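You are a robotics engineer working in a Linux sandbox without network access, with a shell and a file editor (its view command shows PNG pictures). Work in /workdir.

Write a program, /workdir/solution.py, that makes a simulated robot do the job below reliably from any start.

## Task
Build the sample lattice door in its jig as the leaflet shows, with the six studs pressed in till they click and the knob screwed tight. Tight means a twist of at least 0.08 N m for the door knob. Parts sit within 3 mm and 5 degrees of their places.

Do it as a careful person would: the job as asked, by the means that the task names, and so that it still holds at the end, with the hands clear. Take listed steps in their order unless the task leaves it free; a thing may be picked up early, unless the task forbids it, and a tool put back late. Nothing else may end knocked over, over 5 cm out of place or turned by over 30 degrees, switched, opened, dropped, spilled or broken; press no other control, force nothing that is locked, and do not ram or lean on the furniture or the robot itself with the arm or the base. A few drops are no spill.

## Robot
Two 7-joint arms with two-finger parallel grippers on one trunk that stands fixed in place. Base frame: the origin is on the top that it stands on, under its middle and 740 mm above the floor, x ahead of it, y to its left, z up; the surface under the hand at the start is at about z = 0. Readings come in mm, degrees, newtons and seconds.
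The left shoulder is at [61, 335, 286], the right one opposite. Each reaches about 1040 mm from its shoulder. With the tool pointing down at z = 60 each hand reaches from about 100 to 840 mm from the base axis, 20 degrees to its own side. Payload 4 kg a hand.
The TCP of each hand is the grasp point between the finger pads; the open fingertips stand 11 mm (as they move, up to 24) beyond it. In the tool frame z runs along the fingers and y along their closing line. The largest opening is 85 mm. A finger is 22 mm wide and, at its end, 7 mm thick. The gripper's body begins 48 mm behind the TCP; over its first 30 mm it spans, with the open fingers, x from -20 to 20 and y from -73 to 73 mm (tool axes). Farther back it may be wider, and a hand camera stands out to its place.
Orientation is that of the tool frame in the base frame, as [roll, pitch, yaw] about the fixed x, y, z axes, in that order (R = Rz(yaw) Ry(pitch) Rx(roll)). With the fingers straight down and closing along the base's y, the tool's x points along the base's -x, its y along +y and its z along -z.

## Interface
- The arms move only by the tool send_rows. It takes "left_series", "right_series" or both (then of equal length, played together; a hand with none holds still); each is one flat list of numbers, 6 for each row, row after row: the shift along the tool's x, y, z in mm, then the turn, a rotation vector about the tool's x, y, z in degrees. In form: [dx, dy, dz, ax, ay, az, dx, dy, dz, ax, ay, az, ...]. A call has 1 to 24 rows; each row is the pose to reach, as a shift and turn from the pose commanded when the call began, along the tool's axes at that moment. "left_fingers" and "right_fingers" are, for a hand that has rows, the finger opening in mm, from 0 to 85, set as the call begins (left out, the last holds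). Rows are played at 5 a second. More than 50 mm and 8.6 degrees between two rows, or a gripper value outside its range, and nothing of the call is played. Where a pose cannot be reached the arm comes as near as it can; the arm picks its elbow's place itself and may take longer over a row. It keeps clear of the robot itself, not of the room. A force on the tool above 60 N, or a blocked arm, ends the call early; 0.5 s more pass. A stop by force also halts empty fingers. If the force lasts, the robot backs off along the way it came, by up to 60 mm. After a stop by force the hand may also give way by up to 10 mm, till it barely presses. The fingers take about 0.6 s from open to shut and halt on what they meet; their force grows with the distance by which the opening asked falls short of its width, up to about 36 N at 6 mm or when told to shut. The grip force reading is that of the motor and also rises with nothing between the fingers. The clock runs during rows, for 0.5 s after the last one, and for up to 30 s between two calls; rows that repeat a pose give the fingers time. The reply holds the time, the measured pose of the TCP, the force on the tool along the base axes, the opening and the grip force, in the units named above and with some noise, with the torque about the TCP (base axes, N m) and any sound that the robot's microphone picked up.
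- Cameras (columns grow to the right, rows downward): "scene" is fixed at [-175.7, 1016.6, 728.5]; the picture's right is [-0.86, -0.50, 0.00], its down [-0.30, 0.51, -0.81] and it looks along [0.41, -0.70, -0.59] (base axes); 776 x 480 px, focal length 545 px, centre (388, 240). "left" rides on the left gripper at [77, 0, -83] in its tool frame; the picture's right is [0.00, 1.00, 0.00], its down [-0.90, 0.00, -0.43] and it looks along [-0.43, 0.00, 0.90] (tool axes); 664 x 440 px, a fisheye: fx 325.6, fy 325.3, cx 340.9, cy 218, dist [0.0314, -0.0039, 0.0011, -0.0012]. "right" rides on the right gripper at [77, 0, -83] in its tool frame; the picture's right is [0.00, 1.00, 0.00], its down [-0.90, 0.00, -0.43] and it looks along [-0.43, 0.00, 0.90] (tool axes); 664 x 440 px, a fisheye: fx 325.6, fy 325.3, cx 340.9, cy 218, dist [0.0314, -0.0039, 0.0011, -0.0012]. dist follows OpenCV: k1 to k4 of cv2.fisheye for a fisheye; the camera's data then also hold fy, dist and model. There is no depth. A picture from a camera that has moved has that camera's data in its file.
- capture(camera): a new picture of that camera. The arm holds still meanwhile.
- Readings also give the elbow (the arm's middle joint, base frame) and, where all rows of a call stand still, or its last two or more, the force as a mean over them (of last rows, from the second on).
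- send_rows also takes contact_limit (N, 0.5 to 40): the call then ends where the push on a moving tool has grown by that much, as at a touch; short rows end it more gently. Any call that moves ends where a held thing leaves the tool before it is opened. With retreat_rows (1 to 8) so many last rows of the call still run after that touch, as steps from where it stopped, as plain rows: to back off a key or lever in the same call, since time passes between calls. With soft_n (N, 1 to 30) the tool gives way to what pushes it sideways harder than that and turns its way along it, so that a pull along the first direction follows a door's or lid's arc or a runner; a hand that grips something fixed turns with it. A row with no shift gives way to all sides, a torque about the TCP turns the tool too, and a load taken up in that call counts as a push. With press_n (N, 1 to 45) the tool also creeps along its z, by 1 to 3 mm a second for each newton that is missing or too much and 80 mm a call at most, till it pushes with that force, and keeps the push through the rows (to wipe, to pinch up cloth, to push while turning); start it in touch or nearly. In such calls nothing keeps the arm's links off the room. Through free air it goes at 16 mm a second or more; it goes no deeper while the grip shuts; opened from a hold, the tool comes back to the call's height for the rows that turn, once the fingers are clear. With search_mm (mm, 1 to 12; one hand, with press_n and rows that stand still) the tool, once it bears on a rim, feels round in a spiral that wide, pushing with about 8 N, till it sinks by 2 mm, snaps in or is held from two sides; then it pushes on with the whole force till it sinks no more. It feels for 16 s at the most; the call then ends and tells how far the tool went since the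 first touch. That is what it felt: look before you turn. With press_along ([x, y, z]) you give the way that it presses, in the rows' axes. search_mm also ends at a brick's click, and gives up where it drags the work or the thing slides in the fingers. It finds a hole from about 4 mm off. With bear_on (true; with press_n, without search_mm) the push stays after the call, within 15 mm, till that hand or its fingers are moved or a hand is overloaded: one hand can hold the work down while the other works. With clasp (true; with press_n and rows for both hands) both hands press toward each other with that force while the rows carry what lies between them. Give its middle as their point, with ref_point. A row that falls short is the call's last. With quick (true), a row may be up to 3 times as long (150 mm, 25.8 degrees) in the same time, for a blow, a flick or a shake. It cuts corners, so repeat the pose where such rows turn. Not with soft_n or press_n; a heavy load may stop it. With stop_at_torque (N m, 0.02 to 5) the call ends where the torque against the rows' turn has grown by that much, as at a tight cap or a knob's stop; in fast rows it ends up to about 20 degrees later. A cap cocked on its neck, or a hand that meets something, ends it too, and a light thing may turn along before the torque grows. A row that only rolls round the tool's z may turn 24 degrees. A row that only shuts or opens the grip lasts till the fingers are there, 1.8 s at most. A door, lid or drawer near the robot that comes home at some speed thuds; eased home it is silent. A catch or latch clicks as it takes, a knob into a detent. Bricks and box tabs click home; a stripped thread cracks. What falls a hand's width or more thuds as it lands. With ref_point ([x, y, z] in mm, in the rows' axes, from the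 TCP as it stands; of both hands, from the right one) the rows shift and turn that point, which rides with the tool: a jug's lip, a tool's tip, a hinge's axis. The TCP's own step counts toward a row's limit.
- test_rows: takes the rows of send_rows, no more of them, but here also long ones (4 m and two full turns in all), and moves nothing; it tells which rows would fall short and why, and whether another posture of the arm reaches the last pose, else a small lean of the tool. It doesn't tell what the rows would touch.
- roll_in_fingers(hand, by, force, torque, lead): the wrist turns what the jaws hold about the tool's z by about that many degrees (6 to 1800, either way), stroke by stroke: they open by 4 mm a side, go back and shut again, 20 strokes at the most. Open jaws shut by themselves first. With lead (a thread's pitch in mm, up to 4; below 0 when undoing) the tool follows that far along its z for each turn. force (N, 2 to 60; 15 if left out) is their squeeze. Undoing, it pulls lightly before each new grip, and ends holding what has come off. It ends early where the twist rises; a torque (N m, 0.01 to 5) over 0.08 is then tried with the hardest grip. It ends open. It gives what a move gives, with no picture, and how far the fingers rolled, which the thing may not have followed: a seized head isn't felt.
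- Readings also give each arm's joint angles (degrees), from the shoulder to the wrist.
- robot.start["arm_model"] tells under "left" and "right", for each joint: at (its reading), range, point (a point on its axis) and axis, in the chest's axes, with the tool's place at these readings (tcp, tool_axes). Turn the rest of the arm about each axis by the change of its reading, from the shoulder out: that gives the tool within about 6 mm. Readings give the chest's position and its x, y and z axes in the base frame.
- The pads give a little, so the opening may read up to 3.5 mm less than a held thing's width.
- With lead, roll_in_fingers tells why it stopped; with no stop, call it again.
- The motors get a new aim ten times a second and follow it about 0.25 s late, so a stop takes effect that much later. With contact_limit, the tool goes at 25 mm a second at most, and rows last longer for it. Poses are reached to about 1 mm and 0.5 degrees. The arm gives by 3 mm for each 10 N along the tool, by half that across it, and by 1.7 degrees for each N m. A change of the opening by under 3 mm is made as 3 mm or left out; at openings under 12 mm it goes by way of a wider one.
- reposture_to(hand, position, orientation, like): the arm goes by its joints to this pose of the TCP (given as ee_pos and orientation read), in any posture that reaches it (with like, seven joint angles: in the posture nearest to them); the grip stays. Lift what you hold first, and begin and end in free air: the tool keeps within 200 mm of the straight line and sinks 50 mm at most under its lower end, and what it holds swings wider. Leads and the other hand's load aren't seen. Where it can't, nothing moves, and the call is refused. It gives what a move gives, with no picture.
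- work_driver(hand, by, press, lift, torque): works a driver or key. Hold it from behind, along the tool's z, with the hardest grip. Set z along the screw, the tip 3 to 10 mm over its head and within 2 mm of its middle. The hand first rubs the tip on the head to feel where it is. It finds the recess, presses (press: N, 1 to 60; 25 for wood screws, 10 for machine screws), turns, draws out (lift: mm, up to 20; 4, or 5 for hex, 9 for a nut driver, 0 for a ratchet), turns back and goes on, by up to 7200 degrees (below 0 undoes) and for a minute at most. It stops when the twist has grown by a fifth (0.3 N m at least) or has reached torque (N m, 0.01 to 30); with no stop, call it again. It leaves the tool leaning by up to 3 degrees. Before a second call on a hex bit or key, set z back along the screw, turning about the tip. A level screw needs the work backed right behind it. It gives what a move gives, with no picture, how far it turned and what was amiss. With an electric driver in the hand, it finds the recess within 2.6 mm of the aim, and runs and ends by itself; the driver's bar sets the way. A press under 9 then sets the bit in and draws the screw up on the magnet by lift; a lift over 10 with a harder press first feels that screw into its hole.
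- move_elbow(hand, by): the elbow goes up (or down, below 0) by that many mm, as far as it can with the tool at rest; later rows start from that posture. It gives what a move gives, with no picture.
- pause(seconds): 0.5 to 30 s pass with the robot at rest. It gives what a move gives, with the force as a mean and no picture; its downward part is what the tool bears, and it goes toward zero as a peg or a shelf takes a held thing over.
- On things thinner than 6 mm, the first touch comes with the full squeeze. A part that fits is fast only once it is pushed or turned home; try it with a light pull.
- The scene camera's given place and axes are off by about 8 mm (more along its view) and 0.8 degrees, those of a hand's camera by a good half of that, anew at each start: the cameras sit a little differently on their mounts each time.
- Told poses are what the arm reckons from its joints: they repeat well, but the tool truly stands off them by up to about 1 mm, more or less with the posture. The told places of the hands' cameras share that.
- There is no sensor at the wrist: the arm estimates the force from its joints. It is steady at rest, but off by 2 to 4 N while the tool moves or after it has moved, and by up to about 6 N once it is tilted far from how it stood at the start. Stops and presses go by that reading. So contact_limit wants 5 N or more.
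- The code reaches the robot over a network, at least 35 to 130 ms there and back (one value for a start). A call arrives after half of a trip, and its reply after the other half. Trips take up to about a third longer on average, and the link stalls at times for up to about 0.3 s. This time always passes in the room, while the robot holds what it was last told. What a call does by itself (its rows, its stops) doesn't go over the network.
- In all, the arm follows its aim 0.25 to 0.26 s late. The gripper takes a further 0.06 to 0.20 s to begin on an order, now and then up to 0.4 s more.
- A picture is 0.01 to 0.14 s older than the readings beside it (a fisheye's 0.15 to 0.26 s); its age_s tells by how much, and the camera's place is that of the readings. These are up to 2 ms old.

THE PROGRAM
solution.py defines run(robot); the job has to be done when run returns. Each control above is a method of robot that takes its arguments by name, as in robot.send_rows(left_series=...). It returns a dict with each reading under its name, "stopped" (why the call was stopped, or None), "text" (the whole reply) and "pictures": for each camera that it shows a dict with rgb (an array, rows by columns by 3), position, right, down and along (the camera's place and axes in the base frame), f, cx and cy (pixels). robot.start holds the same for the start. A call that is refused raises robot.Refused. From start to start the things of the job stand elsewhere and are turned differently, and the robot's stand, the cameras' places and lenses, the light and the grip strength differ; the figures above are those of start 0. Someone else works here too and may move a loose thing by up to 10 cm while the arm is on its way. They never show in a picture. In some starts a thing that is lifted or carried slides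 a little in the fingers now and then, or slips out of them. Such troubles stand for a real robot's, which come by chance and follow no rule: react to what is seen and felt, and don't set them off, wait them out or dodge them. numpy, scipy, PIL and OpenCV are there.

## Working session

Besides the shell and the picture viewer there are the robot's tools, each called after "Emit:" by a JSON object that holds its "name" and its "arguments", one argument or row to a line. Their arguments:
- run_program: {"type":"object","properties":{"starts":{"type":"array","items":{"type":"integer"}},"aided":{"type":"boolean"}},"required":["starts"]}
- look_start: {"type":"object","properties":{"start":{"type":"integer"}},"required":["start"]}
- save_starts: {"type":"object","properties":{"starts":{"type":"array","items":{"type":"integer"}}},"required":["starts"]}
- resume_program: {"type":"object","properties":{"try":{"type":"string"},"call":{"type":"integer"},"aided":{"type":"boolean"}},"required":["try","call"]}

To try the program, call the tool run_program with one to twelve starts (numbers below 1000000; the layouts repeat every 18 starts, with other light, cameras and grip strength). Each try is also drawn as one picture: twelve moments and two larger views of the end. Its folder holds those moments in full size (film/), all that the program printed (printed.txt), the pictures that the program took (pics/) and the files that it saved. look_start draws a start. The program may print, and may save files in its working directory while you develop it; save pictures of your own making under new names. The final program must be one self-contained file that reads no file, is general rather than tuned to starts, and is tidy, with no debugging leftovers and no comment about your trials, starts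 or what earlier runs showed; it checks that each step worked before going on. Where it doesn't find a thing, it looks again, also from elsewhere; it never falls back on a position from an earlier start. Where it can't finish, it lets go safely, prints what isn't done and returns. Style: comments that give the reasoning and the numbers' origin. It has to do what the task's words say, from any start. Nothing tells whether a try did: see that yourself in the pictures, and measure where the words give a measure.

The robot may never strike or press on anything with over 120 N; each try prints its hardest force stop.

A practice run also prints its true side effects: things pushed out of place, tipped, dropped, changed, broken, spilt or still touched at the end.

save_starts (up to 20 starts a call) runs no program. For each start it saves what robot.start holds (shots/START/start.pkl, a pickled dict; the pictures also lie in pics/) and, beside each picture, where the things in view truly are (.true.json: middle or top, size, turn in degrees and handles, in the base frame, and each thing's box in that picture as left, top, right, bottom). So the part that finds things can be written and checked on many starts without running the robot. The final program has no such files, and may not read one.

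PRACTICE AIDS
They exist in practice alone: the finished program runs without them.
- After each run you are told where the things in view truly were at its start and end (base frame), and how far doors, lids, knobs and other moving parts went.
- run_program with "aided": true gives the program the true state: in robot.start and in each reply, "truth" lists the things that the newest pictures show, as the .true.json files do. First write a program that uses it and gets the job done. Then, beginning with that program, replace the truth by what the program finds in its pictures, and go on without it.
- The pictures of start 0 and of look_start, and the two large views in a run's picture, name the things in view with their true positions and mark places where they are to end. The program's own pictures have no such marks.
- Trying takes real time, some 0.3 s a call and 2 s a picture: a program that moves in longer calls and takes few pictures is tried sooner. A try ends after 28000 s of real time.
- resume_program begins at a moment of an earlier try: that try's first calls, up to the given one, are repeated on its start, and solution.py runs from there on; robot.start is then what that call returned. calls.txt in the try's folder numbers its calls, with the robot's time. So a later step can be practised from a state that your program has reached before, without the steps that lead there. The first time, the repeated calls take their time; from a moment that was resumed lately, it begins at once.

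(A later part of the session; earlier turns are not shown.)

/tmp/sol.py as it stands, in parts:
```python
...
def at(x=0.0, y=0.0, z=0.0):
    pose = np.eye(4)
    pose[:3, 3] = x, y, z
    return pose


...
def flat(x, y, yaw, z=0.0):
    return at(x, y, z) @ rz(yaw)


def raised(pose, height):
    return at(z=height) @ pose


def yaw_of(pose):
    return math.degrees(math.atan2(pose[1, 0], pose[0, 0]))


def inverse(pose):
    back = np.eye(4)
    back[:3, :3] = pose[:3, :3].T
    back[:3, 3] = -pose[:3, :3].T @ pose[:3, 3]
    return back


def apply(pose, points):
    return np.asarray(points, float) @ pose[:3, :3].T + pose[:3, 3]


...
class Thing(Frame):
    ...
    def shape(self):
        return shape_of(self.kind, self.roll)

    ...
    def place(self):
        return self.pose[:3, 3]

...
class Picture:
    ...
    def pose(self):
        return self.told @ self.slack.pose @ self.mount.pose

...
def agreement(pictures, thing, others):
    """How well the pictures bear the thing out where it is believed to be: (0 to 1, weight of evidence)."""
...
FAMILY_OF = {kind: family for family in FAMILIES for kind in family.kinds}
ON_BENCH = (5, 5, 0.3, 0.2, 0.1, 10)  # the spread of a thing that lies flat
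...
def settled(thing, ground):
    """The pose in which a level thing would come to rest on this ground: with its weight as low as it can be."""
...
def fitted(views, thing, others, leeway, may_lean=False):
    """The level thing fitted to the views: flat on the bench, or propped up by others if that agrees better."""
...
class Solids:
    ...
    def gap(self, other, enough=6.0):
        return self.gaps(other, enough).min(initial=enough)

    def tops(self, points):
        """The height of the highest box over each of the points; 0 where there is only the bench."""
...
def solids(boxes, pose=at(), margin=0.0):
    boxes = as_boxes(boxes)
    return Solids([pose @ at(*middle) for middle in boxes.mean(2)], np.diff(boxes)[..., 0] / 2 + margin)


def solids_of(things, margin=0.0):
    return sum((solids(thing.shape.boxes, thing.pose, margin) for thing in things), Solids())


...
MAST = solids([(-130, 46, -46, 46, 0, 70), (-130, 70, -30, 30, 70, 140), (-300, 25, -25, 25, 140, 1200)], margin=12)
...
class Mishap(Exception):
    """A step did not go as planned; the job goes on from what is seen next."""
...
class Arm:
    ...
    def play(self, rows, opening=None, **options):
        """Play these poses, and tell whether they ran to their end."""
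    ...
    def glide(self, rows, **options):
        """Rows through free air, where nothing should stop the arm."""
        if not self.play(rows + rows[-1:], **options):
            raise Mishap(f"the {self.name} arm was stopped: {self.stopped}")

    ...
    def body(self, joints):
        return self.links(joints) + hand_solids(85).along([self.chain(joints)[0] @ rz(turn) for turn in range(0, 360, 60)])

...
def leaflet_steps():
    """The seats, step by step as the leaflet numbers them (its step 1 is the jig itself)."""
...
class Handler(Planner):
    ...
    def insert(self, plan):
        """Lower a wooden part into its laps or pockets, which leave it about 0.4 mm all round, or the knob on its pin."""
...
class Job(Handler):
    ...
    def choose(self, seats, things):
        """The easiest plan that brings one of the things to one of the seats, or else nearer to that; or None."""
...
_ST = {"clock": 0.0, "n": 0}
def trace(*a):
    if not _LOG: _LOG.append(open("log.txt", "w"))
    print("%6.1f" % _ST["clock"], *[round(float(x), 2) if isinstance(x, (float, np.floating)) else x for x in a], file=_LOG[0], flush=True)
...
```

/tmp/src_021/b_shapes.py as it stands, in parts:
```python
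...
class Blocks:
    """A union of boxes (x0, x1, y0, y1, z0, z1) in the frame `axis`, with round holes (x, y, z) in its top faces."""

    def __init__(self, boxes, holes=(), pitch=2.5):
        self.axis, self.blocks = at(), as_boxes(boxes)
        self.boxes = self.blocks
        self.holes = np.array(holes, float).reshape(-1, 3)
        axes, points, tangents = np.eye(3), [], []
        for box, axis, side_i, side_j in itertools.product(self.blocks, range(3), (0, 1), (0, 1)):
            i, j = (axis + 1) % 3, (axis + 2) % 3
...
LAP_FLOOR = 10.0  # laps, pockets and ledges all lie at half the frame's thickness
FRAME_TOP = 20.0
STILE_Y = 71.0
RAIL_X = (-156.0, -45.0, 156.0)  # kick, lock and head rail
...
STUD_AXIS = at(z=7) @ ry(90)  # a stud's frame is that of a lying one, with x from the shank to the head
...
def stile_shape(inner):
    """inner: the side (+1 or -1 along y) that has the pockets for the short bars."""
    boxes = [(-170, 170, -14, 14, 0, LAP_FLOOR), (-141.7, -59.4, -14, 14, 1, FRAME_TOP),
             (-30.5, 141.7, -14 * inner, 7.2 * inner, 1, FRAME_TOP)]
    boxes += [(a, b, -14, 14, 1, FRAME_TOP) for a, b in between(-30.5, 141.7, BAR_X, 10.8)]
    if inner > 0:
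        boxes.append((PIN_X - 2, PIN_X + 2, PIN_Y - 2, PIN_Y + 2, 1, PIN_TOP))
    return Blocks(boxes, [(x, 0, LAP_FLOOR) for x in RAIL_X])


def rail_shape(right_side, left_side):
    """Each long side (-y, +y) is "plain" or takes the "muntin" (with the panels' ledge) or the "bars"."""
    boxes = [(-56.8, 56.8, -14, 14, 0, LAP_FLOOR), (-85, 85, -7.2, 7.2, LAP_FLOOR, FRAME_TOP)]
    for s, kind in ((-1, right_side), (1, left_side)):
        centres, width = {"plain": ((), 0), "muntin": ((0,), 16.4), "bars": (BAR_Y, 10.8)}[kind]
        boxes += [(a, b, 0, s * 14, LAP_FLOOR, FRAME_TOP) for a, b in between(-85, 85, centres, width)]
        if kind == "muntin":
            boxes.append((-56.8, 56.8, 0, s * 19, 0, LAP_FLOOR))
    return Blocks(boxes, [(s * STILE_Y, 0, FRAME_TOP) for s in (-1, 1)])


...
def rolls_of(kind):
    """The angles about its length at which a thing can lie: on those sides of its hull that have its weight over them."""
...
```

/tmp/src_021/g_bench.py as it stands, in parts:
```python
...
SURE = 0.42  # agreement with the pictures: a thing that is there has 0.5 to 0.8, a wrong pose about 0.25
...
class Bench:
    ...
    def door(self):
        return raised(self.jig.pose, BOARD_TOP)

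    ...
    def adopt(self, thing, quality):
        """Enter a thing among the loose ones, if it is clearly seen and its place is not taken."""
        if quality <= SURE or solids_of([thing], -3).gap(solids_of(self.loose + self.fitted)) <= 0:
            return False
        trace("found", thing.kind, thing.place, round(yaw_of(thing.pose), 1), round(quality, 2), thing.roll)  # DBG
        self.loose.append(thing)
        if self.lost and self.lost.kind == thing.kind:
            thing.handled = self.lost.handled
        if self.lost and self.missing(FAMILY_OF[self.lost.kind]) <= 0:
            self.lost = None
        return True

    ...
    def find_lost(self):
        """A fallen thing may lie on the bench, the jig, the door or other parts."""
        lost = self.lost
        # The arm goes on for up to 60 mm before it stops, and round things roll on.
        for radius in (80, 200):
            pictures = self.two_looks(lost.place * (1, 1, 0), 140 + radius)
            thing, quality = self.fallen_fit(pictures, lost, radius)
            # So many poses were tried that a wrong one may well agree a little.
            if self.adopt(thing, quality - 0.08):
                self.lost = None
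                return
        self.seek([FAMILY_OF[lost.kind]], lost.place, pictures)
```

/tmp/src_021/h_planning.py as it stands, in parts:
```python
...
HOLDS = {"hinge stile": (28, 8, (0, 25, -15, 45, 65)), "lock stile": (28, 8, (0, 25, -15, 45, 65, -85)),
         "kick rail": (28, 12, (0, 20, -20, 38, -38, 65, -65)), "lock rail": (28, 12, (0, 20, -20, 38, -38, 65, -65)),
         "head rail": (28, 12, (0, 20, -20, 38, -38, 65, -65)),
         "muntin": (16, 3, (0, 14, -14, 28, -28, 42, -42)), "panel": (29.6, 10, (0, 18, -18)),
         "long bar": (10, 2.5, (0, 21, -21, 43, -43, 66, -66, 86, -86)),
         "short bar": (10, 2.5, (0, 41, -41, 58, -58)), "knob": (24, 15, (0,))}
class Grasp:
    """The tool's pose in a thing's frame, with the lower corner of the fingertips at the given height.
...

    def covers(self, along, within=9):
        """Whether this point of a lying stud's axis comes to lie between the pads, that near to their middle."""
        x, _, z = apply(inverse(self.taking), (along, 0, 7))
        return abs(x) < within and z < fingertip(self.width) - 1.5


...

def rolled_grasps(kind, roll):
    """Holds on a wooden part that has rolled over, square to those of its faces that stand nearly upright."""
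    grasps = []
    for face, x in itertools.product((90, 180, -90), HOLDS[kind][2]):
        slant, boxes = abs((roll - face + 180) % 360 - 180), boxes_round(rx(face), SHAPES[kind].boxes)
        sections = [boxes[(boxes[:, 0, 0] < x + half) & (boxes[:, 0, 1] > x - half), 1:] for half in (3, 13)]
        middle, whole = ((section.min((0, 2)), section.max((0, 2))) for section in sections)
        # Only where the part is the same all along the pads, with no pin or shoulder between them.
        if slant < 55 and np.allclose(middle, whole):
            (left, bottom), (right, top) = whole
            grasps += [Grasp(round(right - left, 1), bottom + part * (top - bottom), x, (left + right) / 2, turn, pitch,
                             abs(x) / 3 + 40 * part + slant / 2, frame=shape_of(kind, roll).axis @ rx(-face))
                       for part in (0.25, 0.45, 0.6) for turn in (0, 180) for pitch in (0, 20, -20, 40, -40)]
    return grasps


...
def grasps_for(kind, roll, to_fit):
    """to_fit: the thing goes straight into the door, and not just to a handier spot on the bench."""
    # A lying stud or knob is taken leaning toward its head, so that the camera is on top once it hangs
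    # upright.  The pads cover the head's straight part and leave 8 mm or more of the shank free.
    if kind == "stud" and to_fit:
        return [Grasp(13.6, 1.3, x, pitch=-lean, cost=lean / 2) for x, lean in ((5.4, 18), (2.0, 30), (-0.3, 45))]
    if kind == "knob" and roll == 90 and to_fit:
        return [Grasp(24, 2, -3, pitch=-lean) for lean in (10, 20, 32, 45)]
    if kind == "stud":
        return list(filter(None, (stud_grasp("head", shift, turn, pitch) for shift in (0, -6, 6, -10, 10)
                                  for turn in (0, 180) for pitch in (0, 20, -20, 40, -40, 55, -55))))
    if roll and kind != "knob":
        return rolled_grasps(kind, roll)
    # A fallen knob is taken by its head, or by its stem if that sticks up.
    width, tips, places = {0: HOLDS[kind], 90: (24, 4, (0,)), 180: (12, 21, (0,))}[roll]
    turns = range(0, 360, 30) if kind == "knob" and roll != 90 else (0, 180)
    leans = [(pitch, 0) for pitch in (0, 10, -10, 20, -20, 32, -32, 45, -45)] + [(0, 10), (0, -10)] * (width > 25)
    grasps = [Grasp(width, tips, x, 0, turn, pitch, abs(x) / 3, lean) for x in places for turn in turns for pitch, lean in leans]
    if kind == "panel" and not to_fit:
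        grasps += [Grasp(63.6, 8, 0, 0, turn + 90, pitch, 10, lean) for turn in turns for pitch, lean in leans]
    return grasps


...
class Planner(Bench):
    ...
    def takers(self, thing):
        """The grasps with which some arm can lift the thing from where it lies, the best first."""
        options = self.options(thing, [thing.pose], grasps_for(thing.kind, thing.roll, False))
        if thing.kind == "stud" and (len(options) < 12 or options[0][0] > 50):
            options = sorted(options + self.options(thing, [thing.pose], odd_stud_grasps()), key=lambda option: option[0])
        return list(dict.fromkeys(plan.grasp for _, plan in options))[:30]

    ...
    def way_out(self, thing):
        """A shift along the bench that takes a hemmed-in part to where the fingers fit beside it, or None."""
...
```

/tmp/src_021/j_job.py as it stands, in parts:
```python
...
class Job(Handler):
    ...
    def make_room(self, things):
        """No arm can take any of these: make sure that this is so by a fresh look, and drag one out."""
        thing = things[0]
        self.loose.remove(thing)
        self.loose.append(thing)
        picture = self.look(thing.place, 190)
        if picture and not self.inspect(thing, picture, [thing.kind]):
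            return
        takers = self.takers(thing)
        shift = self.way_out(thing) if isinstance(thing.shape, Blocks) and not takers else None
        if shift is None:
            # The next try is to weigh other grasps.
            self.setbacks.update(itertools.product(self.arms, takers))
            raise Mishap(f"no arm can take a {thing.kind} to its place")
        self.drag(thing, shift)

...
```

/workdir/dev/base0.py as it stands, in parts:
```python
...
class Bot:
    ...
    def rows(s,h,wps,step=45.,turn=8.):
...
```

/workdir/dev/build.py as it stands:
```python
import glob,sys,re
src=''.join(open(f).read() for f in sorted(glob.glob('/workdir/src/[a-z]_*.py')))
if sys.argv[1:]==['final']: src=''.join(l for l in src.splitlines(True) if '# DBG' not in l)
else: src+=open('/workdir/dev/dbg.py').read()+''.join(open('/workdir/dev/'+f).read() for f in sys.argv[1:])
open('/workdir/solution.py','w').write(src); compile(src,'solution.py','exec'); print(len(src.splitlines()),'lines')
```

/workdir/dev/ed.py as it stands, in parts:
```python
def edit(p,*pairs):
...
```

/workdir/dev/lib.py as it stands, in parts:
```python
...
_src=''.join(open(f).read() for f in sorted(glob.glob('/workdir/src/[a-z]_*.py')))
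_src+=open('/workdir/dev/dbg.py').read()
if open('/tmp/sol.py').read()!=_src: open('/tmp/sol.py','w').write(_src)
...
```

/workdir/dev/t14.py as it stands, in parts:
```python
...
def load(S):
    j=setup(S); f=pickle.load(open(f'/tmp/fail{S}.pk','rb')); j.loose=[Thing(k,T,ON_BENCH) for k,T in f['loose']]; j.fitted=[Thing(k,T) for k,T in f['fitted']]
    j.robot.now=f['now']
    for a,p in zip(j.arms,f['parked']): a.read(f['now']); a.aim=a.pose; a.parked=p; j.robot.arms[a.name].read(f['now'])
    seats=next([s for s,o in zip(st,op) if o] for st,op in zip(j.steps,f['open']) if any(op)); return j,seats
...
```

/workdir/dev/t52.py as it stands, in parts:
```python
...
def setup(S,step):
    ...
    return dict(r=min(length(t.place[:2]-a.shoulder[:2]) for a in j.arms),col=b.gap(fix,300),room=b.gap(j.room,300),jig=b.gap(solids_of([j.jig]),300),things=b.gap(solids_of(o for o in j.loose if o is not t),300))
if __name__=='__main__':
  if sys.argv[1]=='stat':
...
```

View /workdir/pics/p.png

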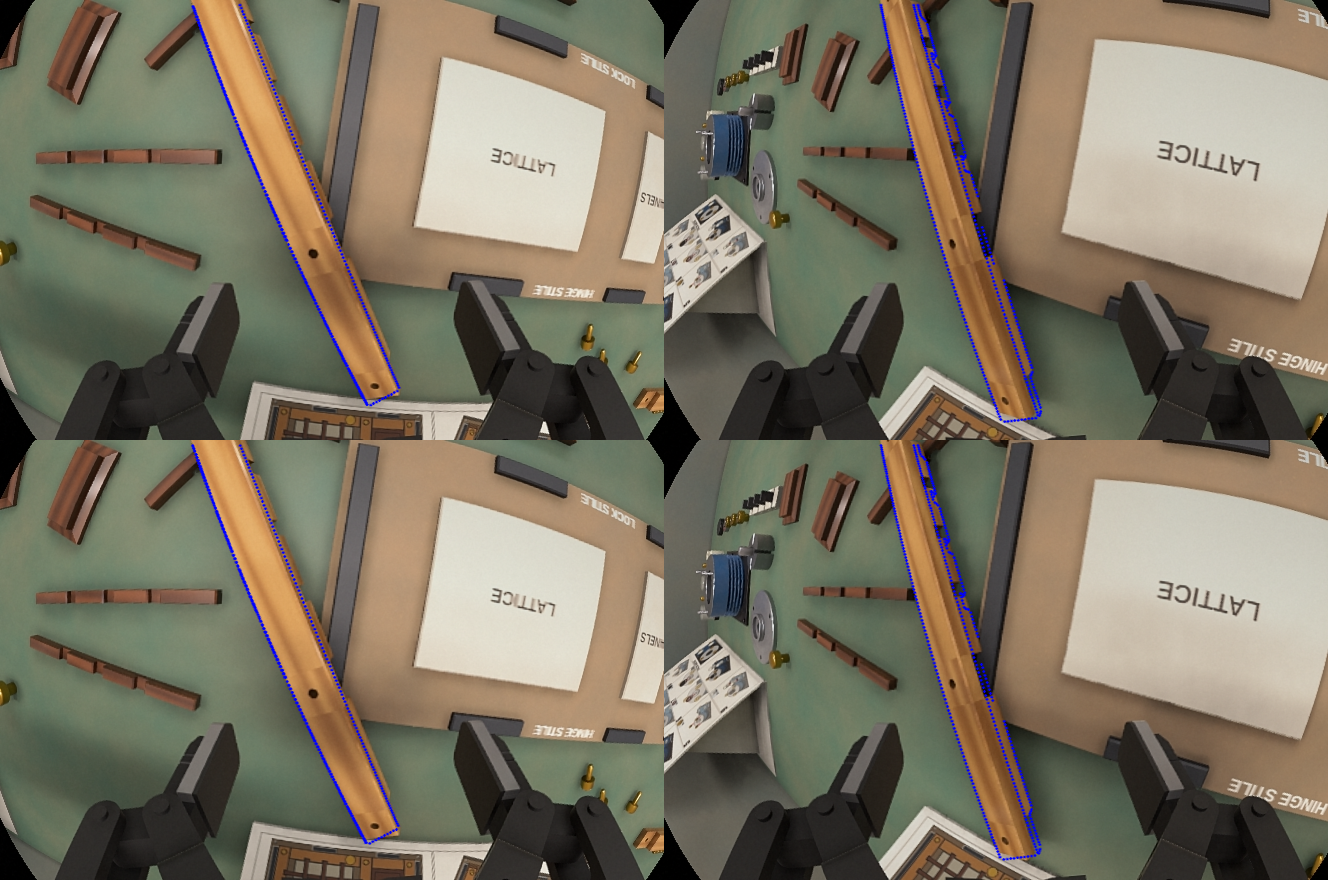

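```bash
cd /workdir; python3 - <<'E'
import sys; sys.path.insert(0,'/workdir/dev'); from ed import edit
edit('src/b_shapes.py',
('with round holes (x, y, z) in its top faces.','with the mouths (x, y, z) of round holes along z.'),
('return Blocks(boxes, [(x, 0, LAP_FLOOR) for x in RAIL_X])','return Blocks(boxes, [(x, 0, z) for x in RAIL_X for z in (0, LAP_FLOOR)])'),
('return Blocks(boxes, [(s * STILE_Y, 0, FRAME_TOP) for s in (-1, 1)])','return Blocks(boxes, [(s * STILE_Y, 0, z) for s in (-1, 1) for z in (LAP_FLOOR, FRAME_TOP)])'))
edit('src/g_bench.py',
('''        if quality <= SURE or solids_of([thing], -3).gap(solids_of(self.loose + self.fitted)) <= 0:
''','''        core = solids_of([thing], -7 if thing.kind == "knob" else -3)  # the boxes round a tilted knob are ample
        if quality <= SURE or core.gap(solids_of(self.loose + self.fitted)) <= 0:
'''),
('''            # So many poses were tried that a wrong one may well agree a little.
            if self.adopt(thing, quality - 0.08):
''','''            # So many poses were tried that a wrong one may well agree a little, though hardly along many edges.
            if self.adopt(thing, quality - 0.08 + max(0, agreement(pictures, thing, self.things)[1]) / 600):
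'''))
edit('src/h_planning.py',
('''    def covers(self, along, within=9):
        """Whether this point of a lying stud's axis comes to lie between the pads, that near to their middle."""
        x, _, z = apply(inverse(self.taking), (along, 0, 7))
''','''    def covers(self, along, within=9, height=7):
        """Whether this point of a lying thing's axis comes to lie between the pads, that near to their middle."""
        x, _, z = apply(inverse(self.taking), (along, 0, height))
'''),
('''def rolled_grasps(kind, roll):''','''def lying_knob_grasps():
    """Across the head or from end to end, and as high up as the pads still reach below the widest part."""
    grasps = []
    for turn, skew, shift, tips, pitch in itertools.product(range(0, 360, 90), (0, 18, -18), (0, 4, -4, 8, -8), (3, 7, 10.5),
                                                            (0, 15, -15, 30, -30, 45, -45)):
        width, middle, height, cost = (30, -4.4, 11, 15) if turn % 180 else (24 + abs(skew) / 10, 0.6, 14, 0)
        x, y, _ = apply(flat(middle, 0, turn + skew), (shift, 0, 0))
        grasp = Grasp(width, tips, x, y, turn + skew, pitch, cost + abs(skew) + abs(shift) + tips)
        grasps += [grasp] * bool(grasp.covers(middle, 8.5, height))
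    return grasps


def rolled_grasps(kind, roll):'''),
('''    if kind == "knob" and roll == 90 and to_fit:
        return [Grasp(24, 2, -3, pitch=-lean) for lean in (10, 20, 32, 45)]
''','''    if kind == "knob" and roll == 90:
        return [Grasp(24, 2, -3, pitch=-lean) for lean in (10, 20, 32, 45)] if to_fit else lying_knob_grasps()
'''),
('''    # A fallen knob is taken by its head, or by its stem if that sticks up.
    width, tips, places = {0: HOLDS[kind], 90: (24, 4, (0,)), 180: (12, 21, (0,))}[roll]
    turns = range(0, 360, 30) if kind == "knob" and roll != 90 else (0, 180)
''','''    width, tips, places = (12, 21, (0,)) if roll else HOLDS[kind]  # a knob that stands on its head is taken by its stem
    turns = range(0, 360, 30) if kind == "knob" else (0, 180)
'''))
E
cat > dev/t59.py <<'E'
# Monte Carlo: can a thing that has fallen on or beside the jig be taken?
from t52 import *
def sample(rng,kinds):
    while True:
        S=int(rng.integers(18)); kind=rng.choice(kinds); step=next(i for i,ss in enumerate(leaflet_steps()) if any(s.kind==kind for s in ss))
        j,st=setup(S,step); seats=list(j.due); rng.shuffle(seats); seat=next(s for s in seats if s.kind==kind)
        for s in [s for s in seats if s is not seat][:rng.integers(len(seats))]:
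            j.loose.remove(next(t for t in j.loose if t.kind in FAMILY_OF[s.kind].kinds))
            s.thing=Thing(s.kind,j.door@s.pose@(inverse(STUD_AXIS) if s.kind=='stud' else at())); j.fitted.append(s.thing)
        old=next(t for t in j.loose if t.kind in FAMILY_OF[kind].kinds); j.loose.remove(old); ground=solids_of(j.things)
        for k in range(200):
            rolls=rolls_of(kind); roll=90 if kind=='knob' and rng.random()<.6 else rolls[rng.integers(len(rolls))] if rng.random()<.5 else 0
            t=Thing(str(kind),j.jig.pose@flat(rng.uniform(-220,220),rng.uniform(-130,130),rng.uniform(0,360)),ON_BENCH,roll); t.handled=True
            if isinstance(t.shape,Turned):
                x0=4 if kind=='stud' else 0
                t.pose=raised(t.pose,ground.tops(apply(t.pose,[(x0,0,0)]))[0]+.2); body=lambda T:solids(t.shape.boxes,T,-.5 if kind=='stud' else -2)
                if body(t.pose).gap(ground)<0 or t.place[2]>30 and rng.random()<.7: continue
                if rng.random()<.5:
                    d=at(0,rng.choice([-1,1]),0)
                    for i in range(40):
                        if body(t.pose@d).gap(ground)<0: break
                        t.pose=t.pose@d
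                    if abs(ground.tops(apply(t.pose,[(x0,0,0)]))[0]+.2-t.place[2])>.5: continue
            else:
                t.pose=settled(t,ground)
                if abs(t.pose[2,0])>.35 or abs(t.pose[2,1])>.35: continue
            if solids_of([t]).gap(j.room+MAST+j.arms[0].column+j.arms[1].column)<3: continue
            j.loose.append(t); return S,j,seat,t
if __name__=='__main__':
    rng=np.random.default_rng(int(sys.argv[1])); kinds=[k.replace('_',' ') for k in sys.argv[3].split(',')]
    for n in range(int(sys.argv[2])):
        S,j,seat,t=sample(rng,kinds); t0=time.time(); p=j.choose([seat],[t])
        res='seat' if p and p.seat else 'rolled' if p and t.overturned else 'detour' if p else 'DRAG' if isinstance(t.shape,Blocks) and not j.takers(t) and j.way_out(t) is not None else 'FAIL'
        L=inverse(j.jig.pose)@t.pose
        print(res,t.kind.replace(' ','_'),'S',S,'roll',t.roll,L[:3,3].round(1),round(yaw_of(L)),'tilt',(L[2,:2]*57).round(),'takers',len(j.takers(t)) if not p else '','cpu',round(time.time()-t0),flush=True)
E
cd dev; python3 -c "
from lib import *
print(len(lying_knob_grasps()))"; (timeout 500 python3 t59.py 1 150 knob > /tmp/m1.txt 2>&1 &  timeout 500 python3 t59.py 2 150 stud > /tmp/m2.txt 2>&1; wait); cat /tmp/m1.txt /tmp/m2.txt | cut -d' ' -f1,2 | sort | uniq -c; grep -h FAIL /tmp/m1.txt /tmp/m2.txt
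```

```text
570
      1 FAIL knob
      1 FAIL stud
     51 detour knob
     33 detour stud
     16 rolled knob
     79 seat knob
     24 seat stud
FAIL knob S 9 roll 0 [-85.6 -99.2  14.8] -128 tilt [0. 0.] takers 0 cpu 1
FAIL stud S 9 roll 0 [-114.4   45.6   15.8] 149 tilt [0. 0.] takers 0 cpu 12
```

```bash
cd /workdir/dev; (timeout 560 python3 t59.py 3 400 short_bar,long_bar,short_bar > /tmp/m1.txt 2>&1 &  timeout 560 python3 t59.py 4 400 panel,panel,muntin,kick_rail,lock_rail,head_rail > /tmp/m2.txt 2>&1; wait); cat /tmp/m1.txt /tmp/m2.txt | cut -d' ' -f1,2 | sort | uniq -c; grep -hE "FAIL|DRAG" /tmp/m1.txt /tmp/m2.txt | head -40
```

```text
      2 DRAG long_bar
      2 DRAG muntin
      1 DRAG panel
      2 DRAG short_bar
      1 FAIL muntin
      3 detour kick_rail
      1 detour long_bar
      2 detour short_bar
     27 rolled head_rail
     30 rolled kick_rail
     31 rolled lock_rail
     51 rolled long_bar
     12 rolled muntin
     28 rolled panel
     92 rolled short_bar
     51 seat head_rail
     33 seat kick_rail
     37 seat lock_rail
     70 seat long_bar
     46 seat muntin
     98 seat panel
    180 seat short_bar
DRAG short_bar S 15 roll 0 [102.8 113.6   0. ] -7 tilt [0. 0.] takers 0 cpu 1
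DRAG long_bar S 10 roll 0 [-104.7 -112.7    0. ] 0 tilt [0. 0.] takers 0 cpu 1
DRAG long_bar S 2 roll 0 [ 74.1 116.    0. ] -177 tilt [0. 0.] takers 0 cpu 3
DRAG short_bar S 15 roll 0 [197.3 -13.8   0. ] -92 tilt [0. 0.] takers 0 cpu 1
DRAG panel S 10 roll -180 [-202.5   92.7    0. ] 68 tilt [  0. -11.] takers 0 cpu 0
DRAG muntin S 13 roll 0 [-122.  -109.4    8.2] -20 tilt [-8. 16.] takers 0 cpu 1
FAIL muntin S 15 roll 0 [  30.1 -118.5    0. ] -15 tilt [0. 0.] takers 4 cpu 80
DRAG muntin S 8 roll 0 [-139.4 -111.8    0. ] -3 tilt [0. 0.] takers 0 cpu 1
```

```bash
cd /workdir; python3 - <<'E'
import sys; sys.path.insert(0,'/workdir/dev'); from ed import edit
edit('src/j_job.py',
('''        shift = self.way_out(thing) if isinstance(thing.shape, Blocks) and not takers else None
        if shift is None:
            # The next try is to weigh other grasps.
''','''        tried = all(self.setbacks[self.arms[0], grasp] for grasp in takers[:1])
        shift = self.way_out(thing) if isinstance(thing.shape, Blocks) and tried else None
        if shift is None:
            # The next try is to weigh other grasps.
'''))
E
cat > dev/s_drop.py <<'E'

_DROPS = {}
_init = Job.__init__
def __init(job, robot):
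    _init(job, robot)
    rng = _ST["rng"] = np.random.default_rng(int(abs(robot.start["left_ee_pos"][0] * 10) + abs(robot.start["right_ee_pos"][1] * 10)))
    if round(robot.start["left_ee_pos"][0]) in _STUDS:
        job.steps = job.steps[:3]; _DROPS.update({"stud": 6, "head rail": 1}); _ST["cap"] = 1900; _ST["every"] = True
    else:
        job.steps[2] = []; job.clear_jig = lambda: None; _ST["cap"] = 2400
        _DROPS.update({"muntin": 1, "panel": 1, "long bar": 1, "short bar": 2, "knob": 1, str(rng.choice(["kick rail", "lock rail"])): 1})
Job.__init__ = __init
def maybe_drop(job, plan, rows):
    kind, rng = plan.thing.kind, _ST["rng"]
    if not plan.seat or not _DROPS.get(kind) or getattr(plan.seat, "dropped", 0): return
    if kind in ("panel", "long bar", "short bar") and sum(not s.thing for s in job.due) > _DROPS[kind] and rng.random() < 0.5: return
    _DROPS[kind] -= 1; plan.seat.dropped = 1
    k = int(rng.integers(max(1, len(rows) * 2 // 5), max(2, len(rows) - 1)))
    arm = plan.arm
    arm.glide(rows[:k])
    trace("TEST drop", kind, (arm.pose @ plan.in_hand)[:3, 3])
    arm.play(rows[k:k + 1] or [arm.aim], plan.grasp.width + 12)
    raise Mishap("left the tool (test)")
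def _fast(job, seat): seat.fast = True; trace("TEST fast")
Job.tighten = Job.press_stud = _fast
E
python3 - <<'E'
import pickle
xs={s:round(pickle.load(open(f'/workdir/shots/{s}/start.pkl','rb'))['left_ee_pos'][0]) for s in range(18)}
print(xs)
open('/workdir/dev/s_drop.py','a').write('_STUDS = %r\n'%[xs[s] for s in (1,4,6,9,15)])
E
tail -1 dev/s_drop.py; python3 dev/build.py s_drop.py; rm -rf /tmp/src_022; cp -r src /tmp/src_022
```

```text
{0: 429, 1: 208, 2: 406, 3: 452, 4: 474, 5: 438, 6: 430, 7: 468, 8: 452, 9: 430, 10: 62, 11: 477, 12: 401, 13: 425, 14: 444, 15: 66, 16: 486, 17: 455}
_STUDS = [208, 474, 430, 430, 66]
2561 lines
```

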